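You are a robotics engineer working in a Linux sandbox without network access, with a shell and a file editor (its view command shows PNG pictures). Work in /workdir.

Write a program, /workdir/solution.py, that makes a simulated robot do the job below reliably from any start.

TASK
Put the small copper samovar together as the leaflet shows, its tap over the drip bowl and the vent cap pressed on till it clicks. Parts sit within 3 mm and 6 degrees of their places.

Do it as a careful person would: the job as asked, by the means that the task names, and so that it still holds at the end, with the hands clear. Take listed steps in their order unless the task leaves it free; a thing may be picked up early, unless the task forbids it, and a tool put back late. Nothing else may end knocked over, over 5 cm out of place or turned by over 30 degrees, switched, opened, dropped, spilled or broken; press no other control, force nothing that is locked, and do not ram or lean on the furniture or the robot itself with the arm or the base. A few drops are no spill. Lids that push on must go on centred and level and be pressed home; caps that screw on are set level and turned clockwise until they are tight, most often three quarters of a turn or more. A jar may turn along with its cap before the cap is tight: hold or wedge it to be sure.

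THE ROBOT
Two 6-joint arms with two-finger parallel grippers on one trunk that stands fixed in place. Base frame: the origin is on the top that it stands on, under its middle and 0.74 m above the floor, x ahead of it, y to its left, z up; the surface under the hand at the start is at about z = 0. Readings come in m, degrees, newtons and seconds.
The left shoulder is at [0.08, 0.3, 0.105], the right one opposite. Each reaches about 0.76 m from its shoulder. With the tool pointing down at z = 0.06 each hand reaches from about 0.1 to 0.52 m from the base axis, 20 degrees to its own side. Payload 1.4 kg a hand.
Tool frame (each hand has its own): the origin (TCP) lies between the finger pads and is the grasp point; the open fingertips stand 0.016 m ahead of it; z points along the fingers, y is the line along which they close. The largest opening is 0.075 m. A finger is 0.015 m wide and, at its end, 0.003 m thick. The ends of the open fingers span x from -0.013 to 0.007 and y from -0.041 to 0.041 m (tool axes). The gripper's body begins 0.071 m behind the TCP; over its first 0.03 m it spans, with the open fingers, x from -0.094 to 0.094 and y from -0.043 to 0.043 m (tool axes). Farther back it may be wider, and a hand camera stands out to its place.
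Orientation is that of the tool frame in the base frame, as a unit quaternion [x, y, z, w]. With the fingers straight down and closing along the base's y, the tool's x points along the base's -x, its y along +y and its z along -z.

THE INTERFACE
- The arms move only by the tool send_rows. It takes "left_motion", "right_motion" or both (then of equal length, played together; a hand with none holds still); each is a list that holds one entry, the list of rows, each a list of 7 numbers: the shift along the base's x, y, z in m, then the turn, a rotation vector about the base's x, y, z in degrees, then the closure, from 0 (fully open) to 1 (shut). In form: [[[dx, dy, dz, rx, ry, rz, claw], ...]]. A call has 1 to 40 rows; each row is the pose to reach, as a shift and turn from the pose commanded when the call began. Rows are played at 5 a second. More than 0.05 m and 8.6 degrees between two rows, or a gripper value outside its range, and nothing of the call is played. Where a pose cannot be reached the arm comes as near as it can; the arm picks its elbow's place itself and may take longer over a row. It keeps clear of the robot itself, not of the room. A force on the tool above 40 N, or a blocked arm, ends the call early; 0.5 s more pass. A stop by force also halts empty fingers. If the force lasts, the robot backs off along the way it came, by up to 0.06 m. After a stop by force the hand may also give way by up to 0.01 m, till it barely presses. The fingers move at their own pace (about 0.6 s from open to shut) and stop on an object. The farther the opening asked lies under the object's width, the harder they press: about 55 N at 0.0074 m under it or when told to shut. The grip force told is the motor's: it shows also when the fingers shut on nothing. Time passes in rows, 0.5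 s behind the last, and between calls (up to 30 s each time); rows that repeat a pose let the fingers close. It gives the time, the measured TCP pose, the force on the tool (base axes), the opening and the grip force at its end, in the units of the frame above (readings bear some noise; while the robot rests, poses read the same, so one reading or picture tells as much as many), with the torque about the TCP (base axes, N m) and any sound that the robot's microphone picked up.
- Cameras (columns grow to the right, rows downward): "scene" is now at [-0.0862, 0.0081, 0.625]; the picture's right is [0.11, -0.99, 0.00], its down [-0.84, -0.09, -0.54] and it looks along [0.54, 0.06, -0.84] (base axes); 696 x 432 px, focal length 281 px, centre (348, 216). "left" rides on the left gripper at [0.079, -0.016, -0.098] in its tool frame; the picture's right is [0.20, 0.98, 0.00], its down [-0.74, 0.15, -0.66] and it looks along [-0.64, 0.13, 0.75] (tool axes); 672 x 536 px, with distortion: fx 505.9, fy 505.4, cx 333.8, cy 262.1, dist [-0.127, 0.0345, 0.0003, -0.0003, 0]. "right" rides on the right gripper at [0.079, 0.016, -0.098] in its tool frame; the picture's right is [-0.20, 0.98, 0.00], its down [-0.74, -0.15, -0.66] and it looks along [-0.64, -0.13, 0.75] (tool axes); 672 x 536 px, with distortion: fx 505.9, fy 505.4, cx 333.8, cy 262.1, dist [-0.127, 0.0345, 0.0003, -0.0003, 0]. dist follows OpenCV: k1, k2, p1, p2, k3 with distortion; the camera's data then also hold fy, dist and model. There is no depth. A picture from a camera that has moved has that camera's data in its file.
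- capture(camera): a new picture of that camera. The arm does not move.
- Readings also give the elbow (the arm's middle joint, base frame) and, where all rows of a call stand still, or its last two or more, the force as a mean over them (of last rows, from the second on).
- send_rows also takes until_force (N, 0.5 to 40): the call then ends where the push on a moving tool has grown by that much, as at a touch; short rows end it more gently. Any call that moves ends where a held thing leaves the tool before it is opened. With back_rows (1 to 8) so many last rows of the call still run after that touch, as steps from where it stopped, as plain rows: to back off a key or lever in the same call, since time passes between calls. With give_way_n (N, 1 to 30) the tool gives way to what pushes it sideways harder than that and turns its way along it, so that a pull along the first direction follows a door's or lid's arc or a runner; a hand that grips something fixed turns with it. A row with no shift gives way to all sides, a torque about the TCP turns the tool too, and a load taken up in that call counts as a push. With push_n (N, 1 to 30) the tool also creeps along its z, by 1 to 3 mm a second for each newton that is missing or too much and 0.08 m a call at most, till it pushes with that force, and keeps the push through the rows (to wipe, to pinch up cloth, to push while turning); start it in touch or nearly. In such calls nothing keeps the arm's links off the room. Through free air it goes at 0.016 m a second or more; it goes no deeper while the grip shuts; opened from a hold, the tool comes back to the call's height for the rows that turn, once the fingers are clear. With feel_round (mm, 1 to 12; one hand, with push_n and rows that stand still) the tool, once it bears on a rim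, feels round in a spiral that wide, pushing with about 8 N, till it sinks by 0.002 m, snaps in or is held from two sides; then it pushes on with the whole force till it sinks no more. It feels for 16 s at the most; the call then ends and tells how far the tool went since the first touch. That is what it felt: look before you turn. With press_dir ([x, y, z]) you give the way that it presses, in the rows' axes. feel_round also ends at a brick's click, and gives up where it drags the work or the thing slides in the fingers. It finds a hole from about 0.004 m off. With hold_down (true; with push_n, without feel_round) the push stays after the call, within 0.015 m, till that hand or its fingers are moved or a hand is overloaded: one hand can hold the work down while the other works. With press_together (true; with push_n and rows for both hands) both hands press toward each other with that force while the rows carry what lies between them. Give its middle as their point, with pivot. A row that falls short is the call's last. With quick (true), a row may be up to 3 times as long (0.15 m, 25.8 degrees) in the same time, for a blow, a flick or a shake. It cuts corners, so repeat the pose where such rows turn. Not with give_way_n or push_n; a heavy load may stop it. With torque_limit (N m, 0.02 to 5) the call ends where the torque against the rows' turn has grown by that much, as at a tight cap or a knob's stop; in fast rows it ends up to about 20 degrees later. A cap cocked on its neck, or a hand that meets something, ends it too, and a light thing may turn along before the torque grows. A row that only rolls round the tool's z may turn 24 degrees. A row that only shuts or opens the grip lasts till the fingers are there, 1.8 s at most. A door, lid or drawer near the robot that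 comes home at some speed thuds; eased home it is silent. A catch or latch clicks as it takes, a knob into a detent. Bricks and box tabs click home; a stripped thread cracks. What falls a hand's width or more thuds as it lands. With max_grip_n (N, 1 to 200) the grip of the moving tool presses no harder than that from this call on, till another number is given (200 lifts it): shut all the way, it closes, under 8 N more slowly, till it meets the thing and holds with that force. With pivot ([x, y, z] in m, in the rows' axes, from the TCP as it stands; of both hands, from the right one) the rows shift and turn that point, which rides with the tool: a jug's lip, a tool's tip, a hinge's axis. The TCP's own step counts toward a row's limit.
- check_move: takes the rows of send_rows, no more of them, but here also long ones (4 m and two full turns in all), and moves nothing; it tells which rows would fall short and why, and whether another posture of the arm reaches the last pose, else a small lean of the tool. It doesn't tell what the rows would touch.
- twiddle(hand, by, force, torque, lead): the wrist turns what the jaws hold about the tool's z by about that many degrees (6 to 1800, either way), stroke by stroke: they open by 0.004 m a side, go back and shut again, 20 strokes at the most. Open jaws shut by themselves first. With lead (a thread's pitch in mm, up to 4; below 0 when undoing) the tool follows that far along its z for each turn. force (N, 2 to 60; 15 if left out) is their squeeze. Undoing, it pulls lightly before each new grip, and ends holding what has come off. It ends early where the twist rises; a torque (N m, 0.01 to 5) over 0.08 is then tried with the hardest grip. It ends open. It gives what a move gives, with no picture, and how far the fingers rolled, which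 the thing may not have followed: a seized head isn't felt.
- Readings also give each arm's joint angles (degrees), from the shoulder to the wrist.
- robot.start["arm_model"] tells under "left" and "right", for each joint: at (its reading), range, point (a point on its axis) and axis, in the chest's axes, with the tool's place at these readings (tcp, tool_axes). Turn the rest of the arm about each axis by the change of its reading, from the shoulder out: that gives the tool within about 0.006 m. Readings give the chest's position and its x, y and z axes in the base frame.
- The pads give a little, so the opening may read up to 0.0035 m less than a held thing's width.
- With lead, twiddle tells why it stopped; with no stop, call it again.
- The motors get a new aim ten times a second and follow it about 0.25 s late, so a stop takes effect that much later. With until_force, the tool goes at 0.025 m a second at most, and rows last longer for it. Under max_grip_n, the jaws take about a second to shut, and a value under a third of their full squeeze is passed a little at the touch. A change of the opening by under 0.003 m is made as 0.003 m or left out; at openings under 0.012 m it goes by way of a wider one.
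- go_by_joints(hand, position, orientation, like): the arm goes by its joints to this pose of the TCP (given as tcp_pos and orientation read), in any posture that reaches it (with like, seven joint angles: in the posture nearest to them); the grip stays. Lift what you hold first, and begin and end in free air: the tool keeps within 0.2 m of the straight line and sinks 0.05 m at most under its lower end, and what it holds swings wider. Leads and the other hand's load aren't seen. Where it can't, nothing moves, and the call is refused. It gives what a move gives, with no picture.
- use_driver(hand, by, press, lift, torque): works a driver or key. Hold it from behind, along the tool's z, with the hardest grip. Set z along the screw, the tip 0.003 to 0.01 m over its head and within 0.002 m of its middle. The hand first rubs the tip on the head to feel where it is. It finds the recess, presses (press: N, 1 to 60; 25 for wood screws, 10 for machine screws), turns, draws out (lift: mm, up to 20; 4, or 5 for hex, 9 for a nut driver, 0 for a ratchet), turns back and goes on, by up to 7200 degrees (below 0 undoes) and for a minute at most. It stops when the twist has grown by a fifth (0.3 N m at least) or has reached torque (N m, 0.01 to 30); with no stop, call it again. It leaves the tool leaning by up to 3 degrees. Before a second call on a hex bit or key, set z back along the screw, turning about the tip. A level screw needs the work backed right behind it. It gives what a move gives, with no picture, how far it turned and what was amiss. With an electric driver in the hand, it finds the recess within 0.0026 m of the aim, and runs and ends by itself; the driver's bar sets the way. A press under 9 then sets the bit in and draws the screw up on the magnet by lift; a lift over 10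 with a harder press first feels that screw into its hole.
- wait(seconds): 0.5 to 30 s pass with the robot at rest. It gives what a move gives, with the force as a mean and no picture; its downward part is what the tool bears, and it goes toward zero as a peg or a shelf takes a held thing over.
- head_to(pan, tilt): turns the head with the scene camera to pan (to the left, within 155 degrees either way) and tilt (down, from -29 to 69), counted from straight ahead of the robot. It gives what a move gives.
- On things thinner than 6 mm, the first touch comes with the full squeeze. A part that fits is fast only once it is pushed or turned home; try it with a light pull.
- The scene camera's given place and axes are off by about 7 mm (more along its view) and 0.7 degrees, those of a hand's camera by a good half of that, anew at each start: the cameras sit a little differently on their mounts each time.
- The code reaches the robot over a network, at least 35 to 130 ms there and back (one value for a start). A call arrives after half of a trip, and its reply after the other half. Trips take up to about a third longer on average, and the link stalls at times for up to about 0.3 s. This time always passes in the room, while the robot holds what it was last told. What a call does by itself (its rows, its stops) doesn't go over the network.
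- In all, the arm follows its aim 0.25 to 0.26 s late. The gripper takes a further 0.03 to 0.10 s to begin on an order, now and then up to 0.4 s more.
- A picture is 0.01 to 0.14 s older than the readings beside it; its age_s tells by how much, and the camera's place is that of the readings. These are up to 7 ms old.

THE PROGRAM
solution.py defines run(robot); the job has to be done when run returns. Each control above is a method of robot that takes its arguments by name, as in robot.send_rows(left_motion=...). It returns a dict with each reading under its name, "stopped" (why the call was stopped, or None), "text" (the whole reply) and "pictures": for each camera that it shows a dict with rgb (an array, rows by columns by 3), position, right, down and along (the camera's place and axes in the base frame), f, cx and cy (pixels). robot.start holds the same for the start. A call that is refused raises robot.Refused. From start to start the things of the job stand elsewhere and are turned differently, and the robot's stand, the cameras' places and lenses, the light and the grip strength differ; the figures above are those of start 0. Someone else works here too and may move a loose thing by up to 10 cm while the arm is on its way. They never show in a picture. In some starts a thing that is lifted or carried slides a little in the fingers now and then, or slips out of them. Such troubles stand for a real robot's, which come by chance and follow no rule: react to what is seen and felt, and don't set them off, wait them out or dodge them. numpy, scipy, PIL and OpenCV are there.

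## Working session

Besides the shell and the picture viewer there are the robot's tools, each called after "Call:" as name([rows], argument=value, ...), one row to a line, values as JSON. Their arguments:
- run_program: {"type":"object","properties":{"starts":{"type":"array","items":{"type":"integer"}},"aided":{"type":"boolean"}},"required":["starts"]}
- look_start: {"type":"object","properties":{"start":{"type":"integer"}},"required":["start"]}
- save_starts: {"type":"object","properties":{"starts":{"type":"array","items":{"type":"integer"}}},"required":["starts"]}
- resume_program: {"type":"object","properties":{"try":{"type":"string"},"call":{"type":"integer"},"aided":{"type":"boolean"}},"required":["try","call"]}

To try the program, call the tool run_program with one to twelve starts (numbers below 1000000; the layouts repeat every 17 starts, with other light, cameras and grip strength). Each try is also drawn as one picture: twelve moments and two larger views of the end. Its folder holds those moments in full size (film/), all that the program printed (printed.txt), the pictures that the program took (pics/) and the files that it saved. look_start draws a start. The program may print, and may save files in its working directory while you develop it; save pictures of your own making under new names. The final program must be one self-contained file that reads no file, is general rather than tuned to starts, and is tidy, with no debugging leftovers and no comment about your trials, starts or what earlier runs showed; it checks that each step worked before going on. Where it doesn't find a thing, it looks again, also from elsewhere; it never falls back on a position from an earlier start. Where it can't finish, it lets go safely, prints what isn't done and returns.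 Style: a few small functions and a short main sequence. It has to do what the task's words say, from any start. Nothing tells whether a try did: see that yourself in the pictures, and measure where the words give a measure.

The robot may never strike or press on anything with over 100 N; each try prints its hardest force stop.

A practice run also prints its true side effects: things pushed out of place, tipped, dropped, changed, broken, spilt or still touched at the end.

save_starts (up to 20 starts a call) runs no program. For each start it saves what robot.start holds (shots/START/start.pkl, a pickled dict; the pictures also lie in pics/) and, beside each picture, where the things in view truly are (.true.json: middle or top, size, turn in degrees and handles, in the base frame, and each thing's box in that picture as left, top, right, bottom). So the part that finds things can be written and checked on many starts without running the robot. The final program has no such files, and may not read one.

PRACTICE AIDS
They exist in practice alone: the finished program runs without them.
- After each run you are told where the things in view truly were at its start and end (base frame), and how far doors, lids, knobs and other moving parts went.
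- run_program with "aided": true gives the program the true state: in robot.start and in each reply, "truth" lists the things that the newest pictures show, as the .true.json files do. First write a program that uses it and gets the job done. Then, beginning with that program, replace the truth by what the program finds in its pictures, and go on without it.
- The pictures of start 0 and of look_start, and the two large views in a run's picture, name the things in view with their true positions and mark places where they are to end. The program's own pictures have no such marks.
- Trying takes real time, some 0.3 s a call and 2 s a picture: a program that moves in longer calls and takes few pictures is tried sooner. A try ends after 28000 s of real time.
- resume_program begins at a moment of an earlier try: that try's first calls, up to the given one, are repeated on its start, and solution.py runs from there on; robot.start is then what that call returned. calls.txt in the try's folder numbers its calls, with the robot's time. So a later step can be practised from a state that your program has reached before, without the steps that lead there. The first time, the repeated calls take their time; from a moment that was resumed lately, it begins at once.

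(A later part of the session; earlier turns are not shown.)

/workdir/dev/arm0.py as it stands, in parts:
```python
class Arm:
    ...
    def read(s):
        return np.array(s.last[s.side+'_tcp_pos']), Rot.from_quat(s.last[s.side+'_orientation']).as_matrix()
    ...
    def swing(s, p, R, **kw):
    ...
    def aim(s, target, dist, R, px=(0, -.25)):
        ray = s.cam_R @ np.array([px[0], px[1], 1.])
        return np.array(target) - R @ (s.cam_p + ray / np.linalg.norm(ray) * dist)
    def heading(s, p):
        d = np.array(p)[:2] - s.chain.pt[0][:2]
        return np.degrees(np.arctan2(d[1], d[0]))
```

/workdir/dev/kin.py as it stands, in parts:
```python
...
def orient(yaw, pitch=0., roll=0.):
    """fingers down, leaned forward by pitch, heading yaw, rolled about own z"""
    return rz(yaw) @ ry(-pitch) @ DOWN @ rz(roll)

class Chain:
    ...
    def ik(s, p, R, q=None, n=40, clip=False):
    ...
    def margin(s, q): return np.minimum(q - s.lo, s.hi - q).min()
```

Call:
run_program(starts=[1])

```text
start 1: the program ran to its end; ended at 29 s after 24 calls; force stops 0; side effects: none; picture: runs/004_start1/film.png
truly, at the start (base frame, m): iron grate middle [0.264, 0.155, 0.018], turned 70.0 degrees; brass drip bowl middle [0.251, 0.243, 0.019], turned 138.0 degrees; copper samovar tank middle [0.432, 0.193, 0.07], turned 81.0 degrees; brass tap key middle [0.141, 0.135, 0.022], turned 115.0 degrees; copper samovar lid middle [0.46, -0.13, 0.02], turned -90.0 degrees; brass crown middle [0.506, -0.248, 0.024], turned 109.0 degrees; small white teapot middle [0.375, -0.27, 0.034], turned -90.0 degrees; steel tea infuser middle [0.149, 0.054, 0.02], turned 139.0 degrees; small teapot lid middle [0.198, -0.107, 0.016], turned -43.0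 degrees; brass vent cap middle [0.365, -0.139, 0.015], turned -121.0 degrees; samovar foot middle [0.36, 0.01, 0.028], turned -90.0 degrees; green tray middle [0.38, 0.01, 0.01], turned -90.0 degrees; samovar leaflet middle [0.702, 0.021, 0.193], turned -89.0 degrees
truly, at the end (base frame, m): iron grate middle [0.264, 0.155, 0.018], turned 70.0 degrees; brass drip bowl middle [0.251, 0.243, 0.019], turned 138.0 degrees; copper samovar tank middle [0.432, 0.193, 0.07], turned 81.0 degrees; brass tap key middle [0.141, 0.135, 0.022], turned 115.0 degrees; copper samovar lid middle [0.46, -0.13, 0.02], turned -90.0 degrees; brass crown middle [0.506, -0.248, 0.024], turned 109.0 degrees; small white teapot middle [0.375, -0.27, 0.034], turned -90.0 degrees; steel tea infuser middle [0.149, 0.054, 0.02], turned 139.0 degrees; small teapot lid middle [0.198, -0.107, 0.016], turned -43.0 degrees; brass vent cap middle [0.365, -0.139, 0.015], turned -121.0 degrees; samovar foot middle [0.36, 0.01, 0.028], turned -90.0 degrees; green tray middle [0.38, 0.01, 0.01], turned -90.0 degrees
0.075 0.14 [0.583 0.207 0.315] (0.3, 55) [0.5877 0.2093 0.3173] [ 7.4 40.8 15.6 68.4 80.7 -6.5]
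-0.01 0.14 [0.638 0.182 0.228] (0.19, 55) [0.6398 0.1839 0.228 ] [ 9.2 40.2 40.8 44.9 80.8 -6.4]
-0.01 0.03 [0.624 0.089 0.231] (0.21, 55) [0.6269 0.0899 0.2351] [18.3 46.3 29.1 49.3 80.7 -6.4]
-0.1 0.14 [0.598 0.178 0.169] (0.19, 40) [0.5985 0.1775 0.1666] [11.3 39.8 47.7 52.4 83.3 -7.1]
-0.1 0.03 [0.585 0.083 0.178] (0.21, 40) [0.5851 0.0823 0.1785] [21.1 48.9 28.9 61.7 83.3 -7.1]
0.075 -0.14 [ 0.586 -0.175  0.311] (0.3, 55) [ 0.5868 -0.1774  0.3136] [10.8 41.4 15.9 67.3 80.8 -6.3]
-0.01 -0.14 [ 0.639 -0.144  0.224] (0.19, 55) [ 0.6372 -0.1449  0.2214] [13.  42.5 38.4 45.5 80.9 -6.2]
-0.01 -0.05 [ 0.625 -0.069  0.227] (0.21, 55) [ 0.627  -0.0679  0.228 ] [20.2 50.  23.9 51.  80.9 -6.2]
-0.1 -0.14 [ 0.598 -0.14   0.166] (0.19, 40) [ 0.5985 -0.1375  0.1646] [15.4 43.6 41.7 54.6 83.3 -7.1]
-0.1 -0.05 [ 0.581 -0.067  0.168] (0.21, 45) [ 0.5784 -0.0675  0.1629] [22.6 39.9 50.3 46.3 82.8 -7.1]
```

```bash
cd /workdir; d=$(ls -d runs/* | tail -1); ls $d/pics/*.png; cat $d/printed.txt
```

```text
runs/004_start1/pics/000_left.png
runs/004_start1/pics/000_right.png
runs/004_start1/pics/000_scene.png
runs/004_start1/pics/005_left.png
runs/004_start1/pics/007_left.png
runs/004_start1/pics/009_left.png
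runs/004_start1/pics/012_left.png
runs/004_start1/pics/014_left.png
runs/004_start1/pics/018_right.png
runs/004_start1/pics/020_right.png
runs/004_start1/pics/022_right.png
runs/004_start1/pics/025_right.png
runs/004_start1/pics/027_right.png
0.075 0.14 [0.583 0.207 0.315] (0.3, 55) [0.5877 0.2093 0.3173] [ 7.4 40.8 15.6 68.4 80.7 -6.5]
-0.01 0.14 [0.638 0.182 0.228] (0.19, 55) [0.6398 0.1839 0.228 ] [ 9.2 40.2 40.8 44.9 80.8 -6.4]
-0.01 0.03 [0.624 0.089 0.231] (0.21, 55) [0.6269 0.0899 0.2351] [18.3 46.3 29.1 49.3 80.7 -6.4]
-0.1 0.14 [0.598 0.178 0.169] (0.19, 40) [0.5985 0.1775 0.1666] [11.3 39.8 47.7 52.4 83.3 -7.1]
-0.1 0.03 [0.585 0.083 0.178] (0.21, 40) [0.5851 0.0823 0.1785] [21.1 48.9 28.9 61.7 83.3 -7.1]
0.075 -0.14 [ 0.586 -0.175  0.311] (0.3, 55) [ 0.5868 -0.1774  0.3136] [10.8 41.4 15.9 67.3 80.8 -6.3]
-0.01 -0.14 [ 0.639 -0.144  0.224] (0.19, 55) [ 0.6372 -0.1449  0.2214] [13.  42.5 38.4 45.5 80.9 -6.2]
-0.01 -0.05 [ 0.625 -0.069  0.227] (0.21, 55) [ 0.627  -0.0679  0.228 ] [20.2 50.  23.9 51.  80.9 -6.2]
-0.1 -0.14 [ 0.598 -0.14   0.166] (0.19, 40) [ 0.5985 -0.1375  0.1646] [15.4 43.6 41.7 54.6 83.3 -7.1]
-0.1 -0.05 [ 0.581 -0.067  0.168] (0.21, 45) [ 0.5784 -0.0675  0.1629] [22.6 39.9 50.3 46.3 82.8 -7.1]
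```

```bash
cd /workdir; cat > dev/mont.py <<'E'
import cv2,sys,numpy as np
# mont.py out cols scale [r] files...
out,cols,scale=sys.argv[1],int(sys.argv[2]),float(sys.argv[3]); fs=sys.argv[4:]
rot=fs[0]=='r'
if rot: fs=fs[1:]
ims=[]
for f in fs:
    im=cv2.imread(f)
    if rot and 'scene' not in f: im=im[::-1,::-1].copy()
    im=cv2.resize(im,None,fx=scale,fy=scale,interpolation=cv2.INTER_AREA if scale<1 else cv2.INTER_CUBIC)
    cv2.putText(im,f.split('/')[-1][:-4],(3,14),0,.5,(0,0,255),1); ims.append(im)
H=max(i.shape[0] for i in ims);W=max(i.shape[1] for i in ims)
rows=(len(ims)+cols-1)//cols
M=np.zeros((rows*H,cols*W,3),np.uint8)
for k,i in enumerate(ims): M[k//cols*H:k//cols*H+i.shape[0],k%cols*W:k%cols*W+i.shape[1]]=i
cv2.imwrite(out,M)
E
p=runs/004_start1/pics; python3 dev/mont.py pics/a.png 2 1.2 r $p/007_left.png $p/009_left.png $p/022_right.png $p/020_right.png;  python3 dev/mont.py pics/b.png 2 1.2 r $p/005_left.png $p/018_right.png $p/014_left.png $p/027_right.png
```

```text
(no output)
```

View /workdir/pics/a.png

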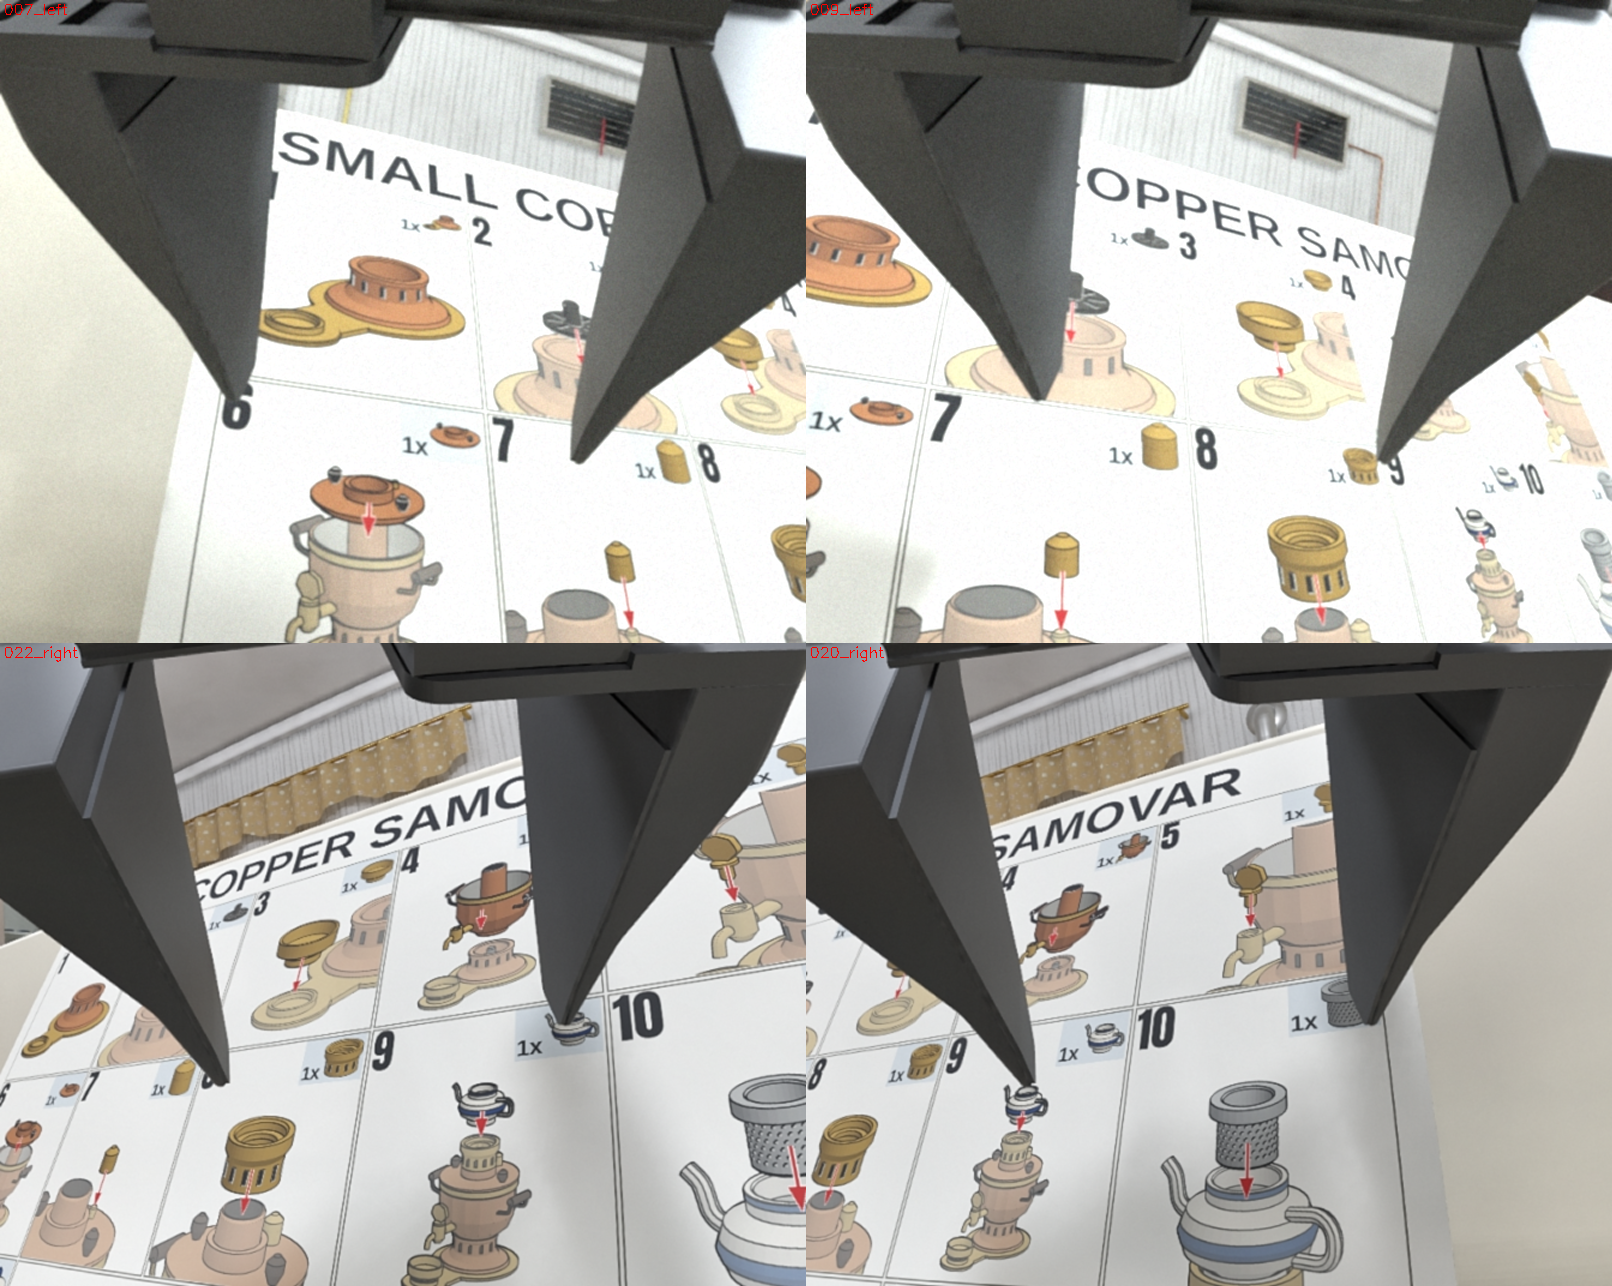

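View /workdir/pics/b.png

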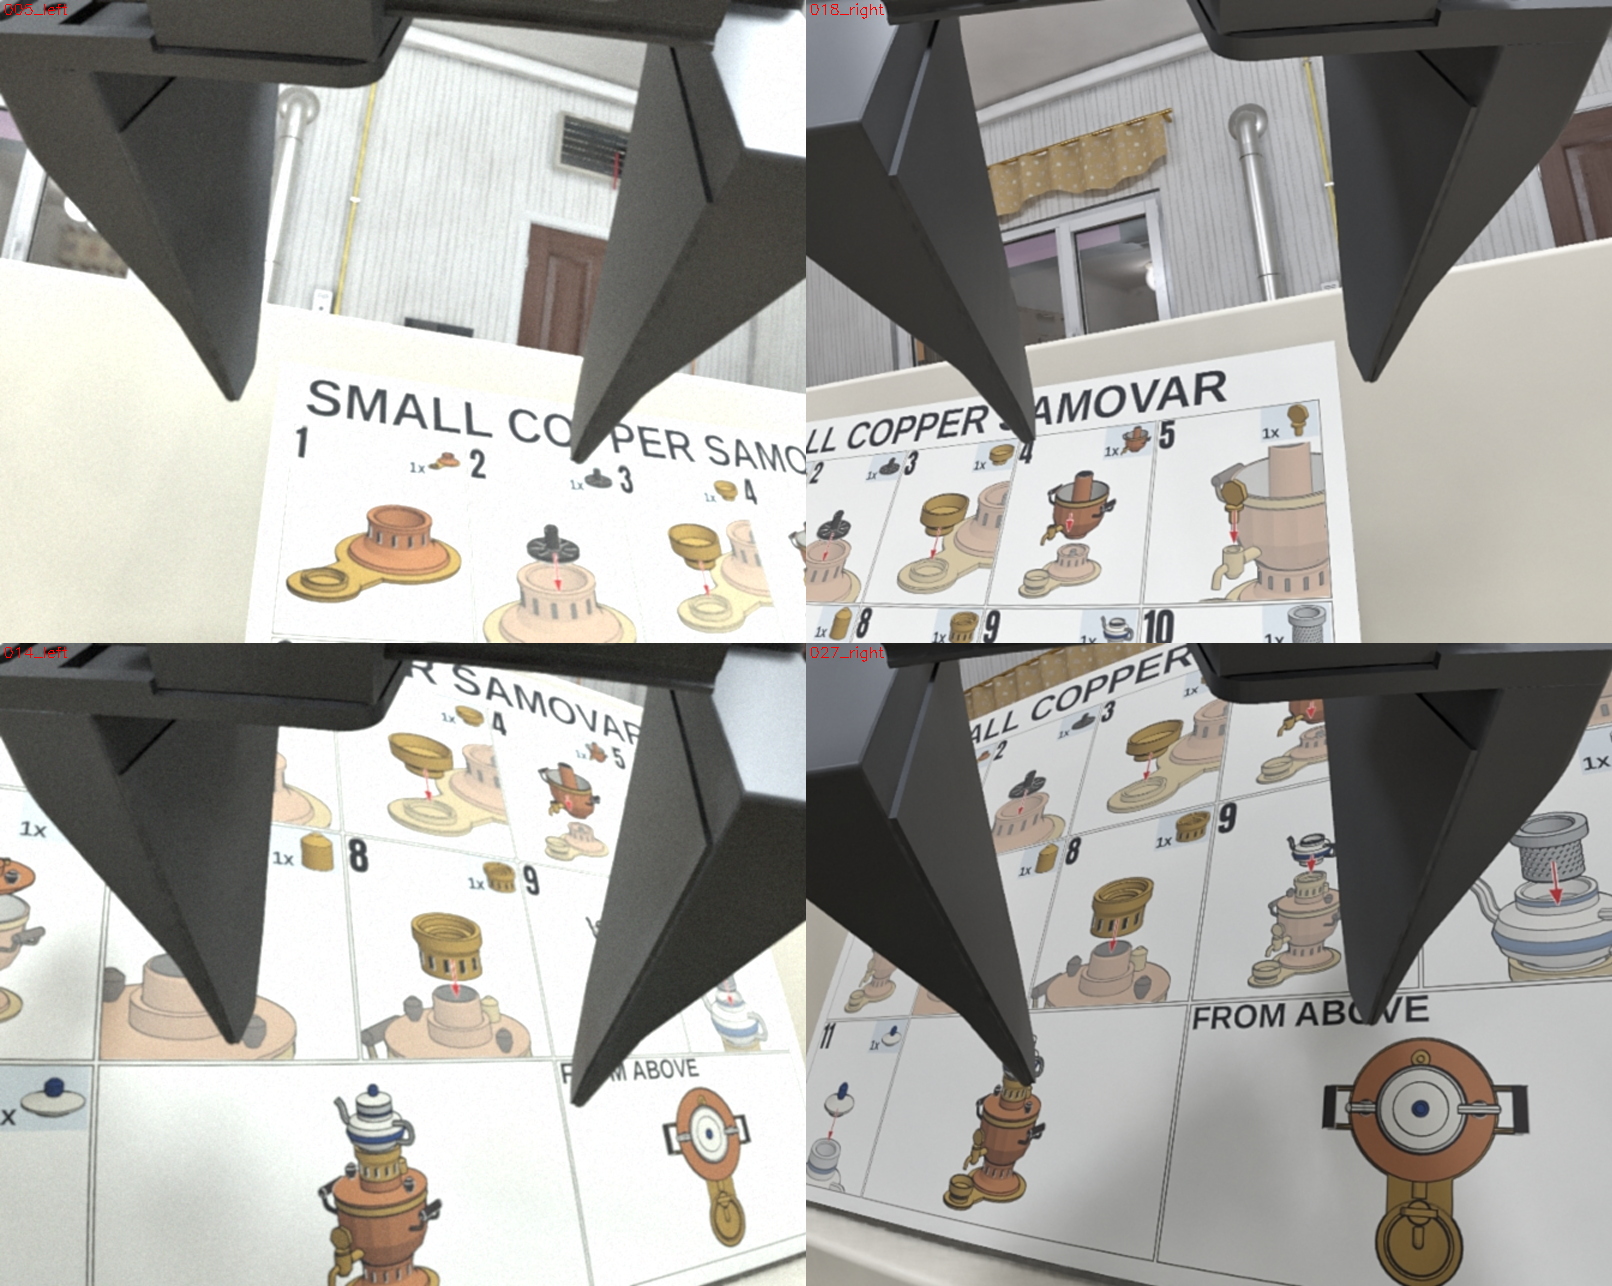

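```bash
cd /workdir; python3 -c "
import cv2,numpy as np
p='runs/004_start1/pics/'
a=cv2.imread(p+'027_right.png')[::-1,::-1][300:536,400:630]
b=cv2.imread(p+'014_left.png')[::-1,::-1][340:536,220:400]
c=cv2.imread(p+'027_right.png')[::-1,::-1][310:490,100:220]
ims=[cv2.resize(i,None,fx=700/i.shape[0],fy=700/i.shape[0],interpolation=cv2.INTER_CUBIC)[:700] for i in (a,b,c)]
cv2.imwrite('pics/a.png',np.hstack(ims))
"
```

```text
(no output)
```

View /workdir/pics/a.png

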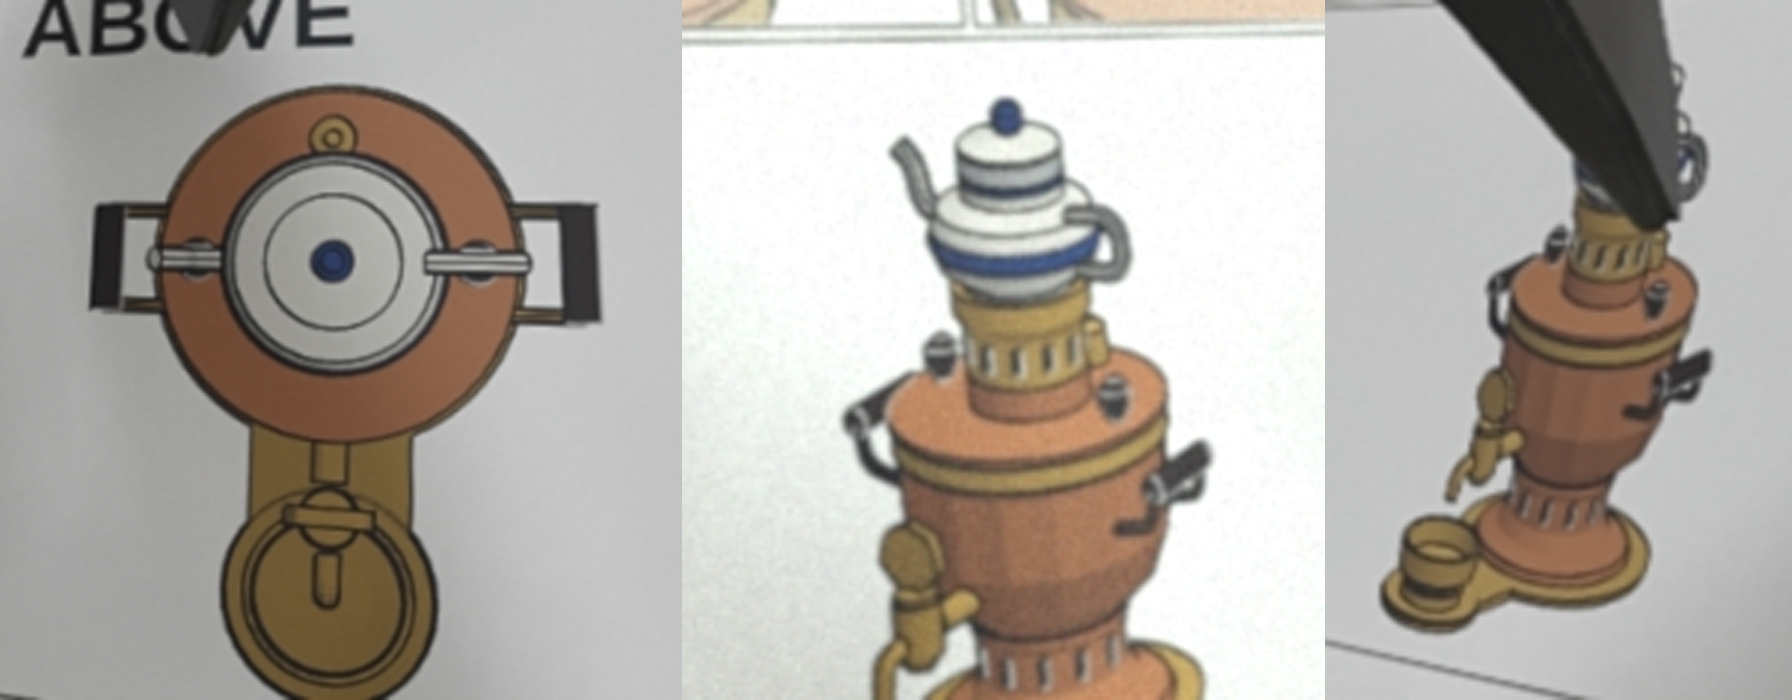

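```bash
cd /workdir; cat dev/kin.py dev/arm0.py > solution.py; cat >> solution.py <<'E'

BODY = np.array([[0,.04,.016],[0,-.04,.016],[-.02,.045,-.02],[-.02,-.045,-.02],[-.09,.045,-.07],[-.09,-.045,-.07],[0,.045,-.07],[0,-.045,-.07],[.1,.035,-.085],[.1,-.035,-.085],[.05,0,-.08],[-.04,0,-.07],[-.04,0,-.15]])
def clear(p, R, things):
    pts = p + BODY @ R.T
    d = pts[:,2].min() - .02
    for t in things:
        if 'tray' in t['name'] or 'leaf' in t['name']: continue
        r = max(t['size'][:2]) / 2 * 1.2
        dd = np.maximum(np.linalg.norm(pts[:,:2] - t['centre'][:2], axis=1) - r, pts[:,2] - t['foot_top_z'][1])
        d = min(d, dd.min())
    return d

def run(robot):
    L, Rr = Arm(robot, 'left'), Arm(robot, 'right')
    things = robot.start['truth']
    log = []
    def home(a): a.swing([.30, .3 if a is L else -.3, .25], orient(0, 30))
    for a in (L, Rr): home(a)
    def snap(a, tag, cam=None):
        r = robot.capture(camera=cam or a.side)
        log.append((tag, cam or a.side, r['pictures'], a.last['text'], a.claw, r.get('truth')))
    for t in things:
        if 'tray' in t['name'] or 'leaf' in t['name']: continue
        a = L if t['centre'][1] > 0 else Rr
        c = np.array(t['centre'])
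        big = max(t['size']) > .1
        for pitch, dy in ((-20, 0), (0, 35), (25, -20)):
            best = None
            for d in (np.arange(.2, .33, .01) if big else np.arange(.14, .3, .01)):
                for dp in (0, 5, 10, -5):
                  for py in (-.22, -.32):
                    R = orient(a.heading(c) + dy, pitch + dp)
                    p = a.aim(c, d, R, (0, py))
                    if best is None and clear(p, R, things) > .02:
                        q, e = a.chain.ik(p, R, a.q)
                        if e < 1e-3 and a.chain.margin(q) > 3: best = p, R, d, pitch + dp
            if best is None: print('none', t['name'], pitch); continue
            a.swing([*best[0][:2], .2], orient(a.heading(best[0]), 30))
            a.swing(best[0], best[1], hold=2)
            print(t['name'], best[2:], best[0].round(4), a.read()[0])
            snap(a, t['name'])
            a.swing([*best[0][:2], .2], orient(a.heading(best[0]), 30))
        home(a)
    # the gripper from the other hand
    for roll, claw in ((0, 0), (90, 0), (0, 1), (-90, 0)):
        Rr.claw = claw
        Rr.swing([.30, -.1, .13], orient(20, 10, roll), hold=3)
        R = orient(-70, 40)
        L.swing(L.aim([.30, -.1, .18], .30, R, (0, -.25)), R, hold=2)
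        snap(Rr, 'grip', 'left'); snap(Rr, 'grip')
    pickle.dump(log, open('survey.pkl', 'wb'))
E
```

```text
(no output)
```

Call:
run_program(starts=[11], aided=true)

```text
start 11: the program ran to its end; ended at 181 s after 123 calls; force stops 0; side effects: none; picture: runs/005_start11/film.png
truly, at the start (base frame, m): iron grate middle [0.3, 0.11, 0.018], turned -94.0 degrees; brass drip bowl middle [0.285, 0.187, 0.019], turned 138.0 degrees; copper samovar tank middle [0.455, 0.19, 0.07], turned -88.0 degrees; brass tap key middle [0.555, -0.137, 0.022], turned 19.0 degrees; copper samovar lid middle [0.46, -0.13, 0.02], turned -90.0 degrees; brass crown middle [0.353, -0.365, 0.018], turned -66.0 degrees; small white teapot middle [0.345, -0.205, 0.034], turned -90.0 degrees; steel tea infuser middle [0.151, 0.157, 0.02], turned 138.0 degrees; small teapot lid middle [0.117, -0.069, 0.013], turned -176.0 degrees; brass vent cap middle [0.494, 0.002, 0.015], turned -140.0 degrees; samovar foot middle [0.36, 0.01, 0.028], turned -90.0 degrees; green tray middle [0.38, 0.01, 0.01], turned -90.0 degrees; samovar leaflet middle [0.692, -0.006, 0.193], turned -92.0 degrees
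truly, at the end (base frame, m): iron grate middle [0.3, 0.11, 0.018], turned -94.0 degrees; brass drip bowl middle [0.285, 0.187, 0.019], turned 138.0 degrees; copper samovar tank middle [0.455, 0.19, 0.07], turned -88.0 degrees; brass tap key middle [0.555, -0.137, 0.022], turned 19.0 degrees; copper samovar lid middle [0.46, -0.13, 0.02], turned -90.0 degrees; brass crown middle [0.353, -0.365, 0.018], turned -66.0 degrees; small white teapot middle [0.345, -0.205, 0.034], turned -90.0 degrees; steel tea infuser middle [0.151, 0.157, 0.02], turned 138.0 degrees; small teapot lid middle [0.117, -0.069, 0.013], turned -176.0 degrees; brass vent cap middle [0.494, 0.002, 0.015], turned -140.0 degrees; samovar foot middle [0.36, 0.01, 0.028], turned -90.0 degrees; green tray middle [0.38, 0.01, 0.01], turned -90.0 degrees; samovar leaflet middle [0.692, -0.006, 0.193], turned -92.0 degrees
 ]
brass drip bowl (np.float64(0.16000000000000003), 25) [0.2828 0.1936 0.0701] [0.2813 0.1953 0.0705]
none copper samovar tank -20
none copper samovar tank 0
copper samovar tank (np.float64(0.23000000000000004), 20) [0.4132 0.2165 0.1726] [0.4141 0.2172 0.1737]
none brass tap key -20
none brass tap key 0
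UNREACHABLE [np.float64(0.5641712448619616), np.float64(-0.14159280249051398), 0.2] [17. 61. -3. 92. 90.  0.] 0.022180003577291316
brass tap key (np.float64(0.14), 25) [ 0.5642 -0.1416  0.0603] [ 0.5606 -0.1426  0.0605]
UNREACHABLE [np.float64(0.5641712448619616), np.float64(-0.14159280249051398), 0.2] [17. 58.  3. 89. 90.  0.] 0.0257627211809297
none copper samovar lid -20
copper samovar lid (np.float64(0.2), 5) [ 0.4452 -0.1464  0.0961] [ 0.4469 -0.1466  0.0971]
copper samovar lid (np.float64(0.2), 25) [ 0.425  -0.1314  0.0984] [ 0.4229 -0.1325  0.1003]
brass crown (np.float64(0.17000000000000004), -10) [ 0.375  -0.3718  0.0732] [ 0.376  -0.3721  0.0729]
brass crown (np.float64(0.17000000000000004), 0) [ 0.3657 -0.3618  0.0763] [ 0.3667 -0.3623  0.0768]
brass crown (np.float64(0.17000000000000004), 25) [ 0.3411 -0.3597  0.0764] [ 0.3387 -0.3591  0.0763]
none small white teapot -20
small white teapot (np.float64(0.2), 0) [ 0.3329 -0.2147  0.1117] [ 0.3334 -0.2152  0.112 ]
small white teapot (np.float64(0.2), 25) [ 0.2987 -0.1998  0.0981] [ 0.2962 -0.2002  0.0988]
steel tea infuser (np.float64(0.17000000000000004), -10) [0.1645 0.1397 0.0752] [0.1653 0.1377 0.075 ]
steel tea infuser (np.float64(0.17000000000000004), 0) [0.1629 0.1544 0.0782] [0.1608 0.1548 0.0796]
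NOTE None ["left hand out of reach, approached as far as the arm can: row 3 (row 3: the arm would meet the robot's body; short by 0.006 m and 1.0 degrees)"]
steel tea infuser (np.float64(0.17000000000000004), 25) [0.1501 0.1709 0.0778] [0.1507 0.1726 0.1149]
small teapot lid (np.float64(0.17000000000000004), -20) [ 0.12   -0.0525  0.0616] [ 0.1205 -0.0517  0.0614]
small teapot lid (np.float64(0.16000000000000003), 0) [ 0.1134 -0.0523  0.0622] [ 0.1146 -0.0544  0.0634]
small teapot lid (np.float64(0.16000000000000003), 25) [ 0.1162 -0.0751  0.0647] [ 0.1144 -0.0766  0.0648]
none brass vent cap -20
none brass vent cap 0
brass vent cap (np.float64(0.22000000000000008), 20) [0.4677 0.0355 0.1103] [0.4684 0.0327 0.1128]
none samovar foot -20
samovar foot (np.float64(0.2), 5) [0.3369 0.0099 0.1039] [0.3391 0.004  0.1054]
samovar foot (np.float64(0.2), 25) [0.3359 0.0509 0.0915] [0.3375 0.0492 0.093 ]
```

```bash
cd /workdir; d=$(ls -d runs/* | tail -1); ls $d $d/pics/*.png | xargs -n1 basename | tr '\n' ' '; cat $d/printed.txt
```

```text
000_left.png 000_right.png 000_scene.png 006_left.png 011_left.png 016_left.png 022_left.png 027_left.png 032_left.png 038_left.png 044_right.png 049_right.png 054_right.png 060_right.png 065_right.png 070_right.png 076_right.png 081_right.png 087_left.png 092_left.png 097_left.png 103_right.png 108_right.png 112_right.png 118_left.png 125_left.png 129_left.png 135_left.png 136_right.png 140_left.png 141_right.png 144_left.png 145_right.png 149_left.png 150_right.png 005_start11: calls.txt film film.png pics printed.txt solution.py survey.pkl iron grate (np.float64(0.21000000000000008), -10) [0.2928 0.1097 0.1066] [0.2947 0.1077 0.1058]
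iron grate (np.float64(0.19000000000000006), 0) [0.2885 0.1079 0.0868] [0.2887 0.1069 0.087 ]
iron grate (np.float64(0.18000000000000005), 25) [0.282  0.1358 0.0696] [0.2817 0.1377 0.07  ]
brass drip bowl (np.float64(0.21000000000000008), -10) [0.278  0.1853 0.1076] [0.2789 0.1837 0.1077]
brass drip bowl (np.float64(0.16000000000000003), 10) [0.2916 0.1909 0.07  ] [0.2896 0.1905 0.071 ]
brass drip bowl (np.float64(0.16000000000000003), 25) [0.2828 0.1936 0.0701] [0.2813 0.1953 0.0705]
none copper samovar tank -20
none copper samovar tank 0
copper samovar tank (np.float64(0.23000000000000004), 20) [0.4132 0.2165 0.1726] [0.4141 0.2172 0.1737]
none brass tap key -20
none brass tap key 0
UNREACHABLE [np.float64(0.5641712448619616), np.float64(-0.14159280249051398), 0.2] [17. 61. -3. 92. 90.  0.] 0.022180003577291316
brass tap key (np.float64(0.14), 25) [ 0.5642 -0.1416  0.0603] [ 0.5606 -0.1426  0.0605]
UNREACHABLE [np.float64(0.5641712448619616), np.float64(-0.14159280249051398), 0.2] [17. 58.  3. 89. 90.  0.] 0.0257627211809297
none copper samovar lid -20
copper samovar lid (np.float64(0.2), 5) [ 0.4452 -0.1464  0.0961] [ 0.4469 -0.1466  0.0971]
copper samovar lid (np.float64(0.2), 25) [ 0.425  -0.1314  0.0984] [ 0.4229 -0.1325  0.1003]
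brass crown (np.float64(0.17000000000000004), -10) [ 0.375  -0.3718  0.0732] [ 0.376  -0.3721  0.0729]
brass crown (np.float64(0.17000000000000004), 0) [ 0.3657 -0.3618  0.0763] [ 0.3667 -0.3623  0.0768]
brass crown (np.float64(0.17000000000000004), 25) [ 0.3411 -0.3597  0.0764] [ 0.3387 -0.3591  0.0763]
none small white teapot -20
small white teapot (np.float64(0.2), 0) [ 0.3329 -0.2147  0.1117] [ 0.3334 -0.2152  0.112 ]
small white teapot (np.float64(0.2), 25) [ 0.2987 -0.1998  0.0981] [ 0.2962 -0.2002  0.0988]
steel tea infuser (np.float64(0.17000000000000004), -10) [0.1645 0.1397 0.0752] [0.1653 0.1377 0.075 ]
steel tea infuser (np.float64(0.17000000000000004), 0) [0.1629 0.1544 0.0782] [0.1608 0.1548 0.0796]
NOTE None ["left hand out of reach, approached as far as the arm can: row 3 (row 3: the arm would meet the robot's body; short by 0.006 m and 1.0 degrees)"]
steel tea infuser (np.float64(0.17000000000000004), 25) [0.1501 0.1709 0.0778] [0.1507 0.1726 0.1149]
small teapot lid (np.float64(0.17000000000000004), -20) [ 0.12   -0.0525  0.0616] [ 0.1205 -0.0517  0.0614]
small teapot lid (np.float64(0.16000000000000003), 0) [ 0.1134 -0.0523  0.0622] [ 0.1146 -0.0544  0.0634]
small teapot lid (np.float64(0.16000000000000003), 25) [ 0.1162 -0.0751  0.0647] [ 0.1144 -0.0766  0.0648]
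none brass vent cap -20
none brass vent cap 0
brass vent cap (np.float64(0.22000000000000008), 20) [0.4677 0.0355 0.1103] [0.4684 0.0327 0.1128]
none samovar foot -20
samovar foot (np.float64(0.2), 5) [0.3369 0.0099 0.1039] [0.3391 0.004  0.1054]
samovar foot (np.float64(0.2), 25) [0.3359 0.0509 0.0915] [0.3375 0.0492 0.093 ]
```

```bash
cd /workdir; cat > dev/crop.py <<'E'
import cv2,sys,numpy as np
# crop.py out cols size  file:cx,cy,half ...   (raw pixel coords, shown rotated 180)
out,cols,size=sys.argv[1],int(sys.argv[2]),int(sys.argv[3])
ims=[]
for a in sys.argv[4:]:
    f,c=a.split(':'); cx,cy,h=map(int,c.split(','))
    im=cv2.imread(f); im=cv2.copyMakeBorder(im,400,400,400,400,0)[cy-h+400:cy+h+400,cx-h+400:cx+h+400]
    if 'scene' not in f: im=im[::-1,::-1]
    im=cv2.resize(im,(size,size),interpolation=cv2.INTER_CUBIC)
    cv2.putText(im,f.split('/')[-1][:-4],(3,14),0,.5,(0,0,255),1); ims.append(im)
while len(ims)%cols: ims.append(np.zeros_like(ims[0]))
cv2.imwrite(out,np.vstack([np.hstack(ims[i:i+cols]) for i in range(0,len(ims),cols)]))
E
p=runs/005_start11/pics; a=""; for f in 006_left 011_left 016_left 022_left 027_left 032_left 060_right 065_right 070_right 087_left 092_left 044_right 103_right 108_right 112_right 118_left; do a="$a $p/$f.png:334,135,135"; done; python3 dev/crop.py pics/a.png 4 380 $a
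python3 dev/mont.py pics/b.png 3 0.85 r $p/038_left.png $p/049_right.png $p/054_right.png $p/076_right.png $p/081_right.png $p/125_left.png $p/129_left.png $p/135_left.png $p/140_left.png
```

```text
(no output)
```

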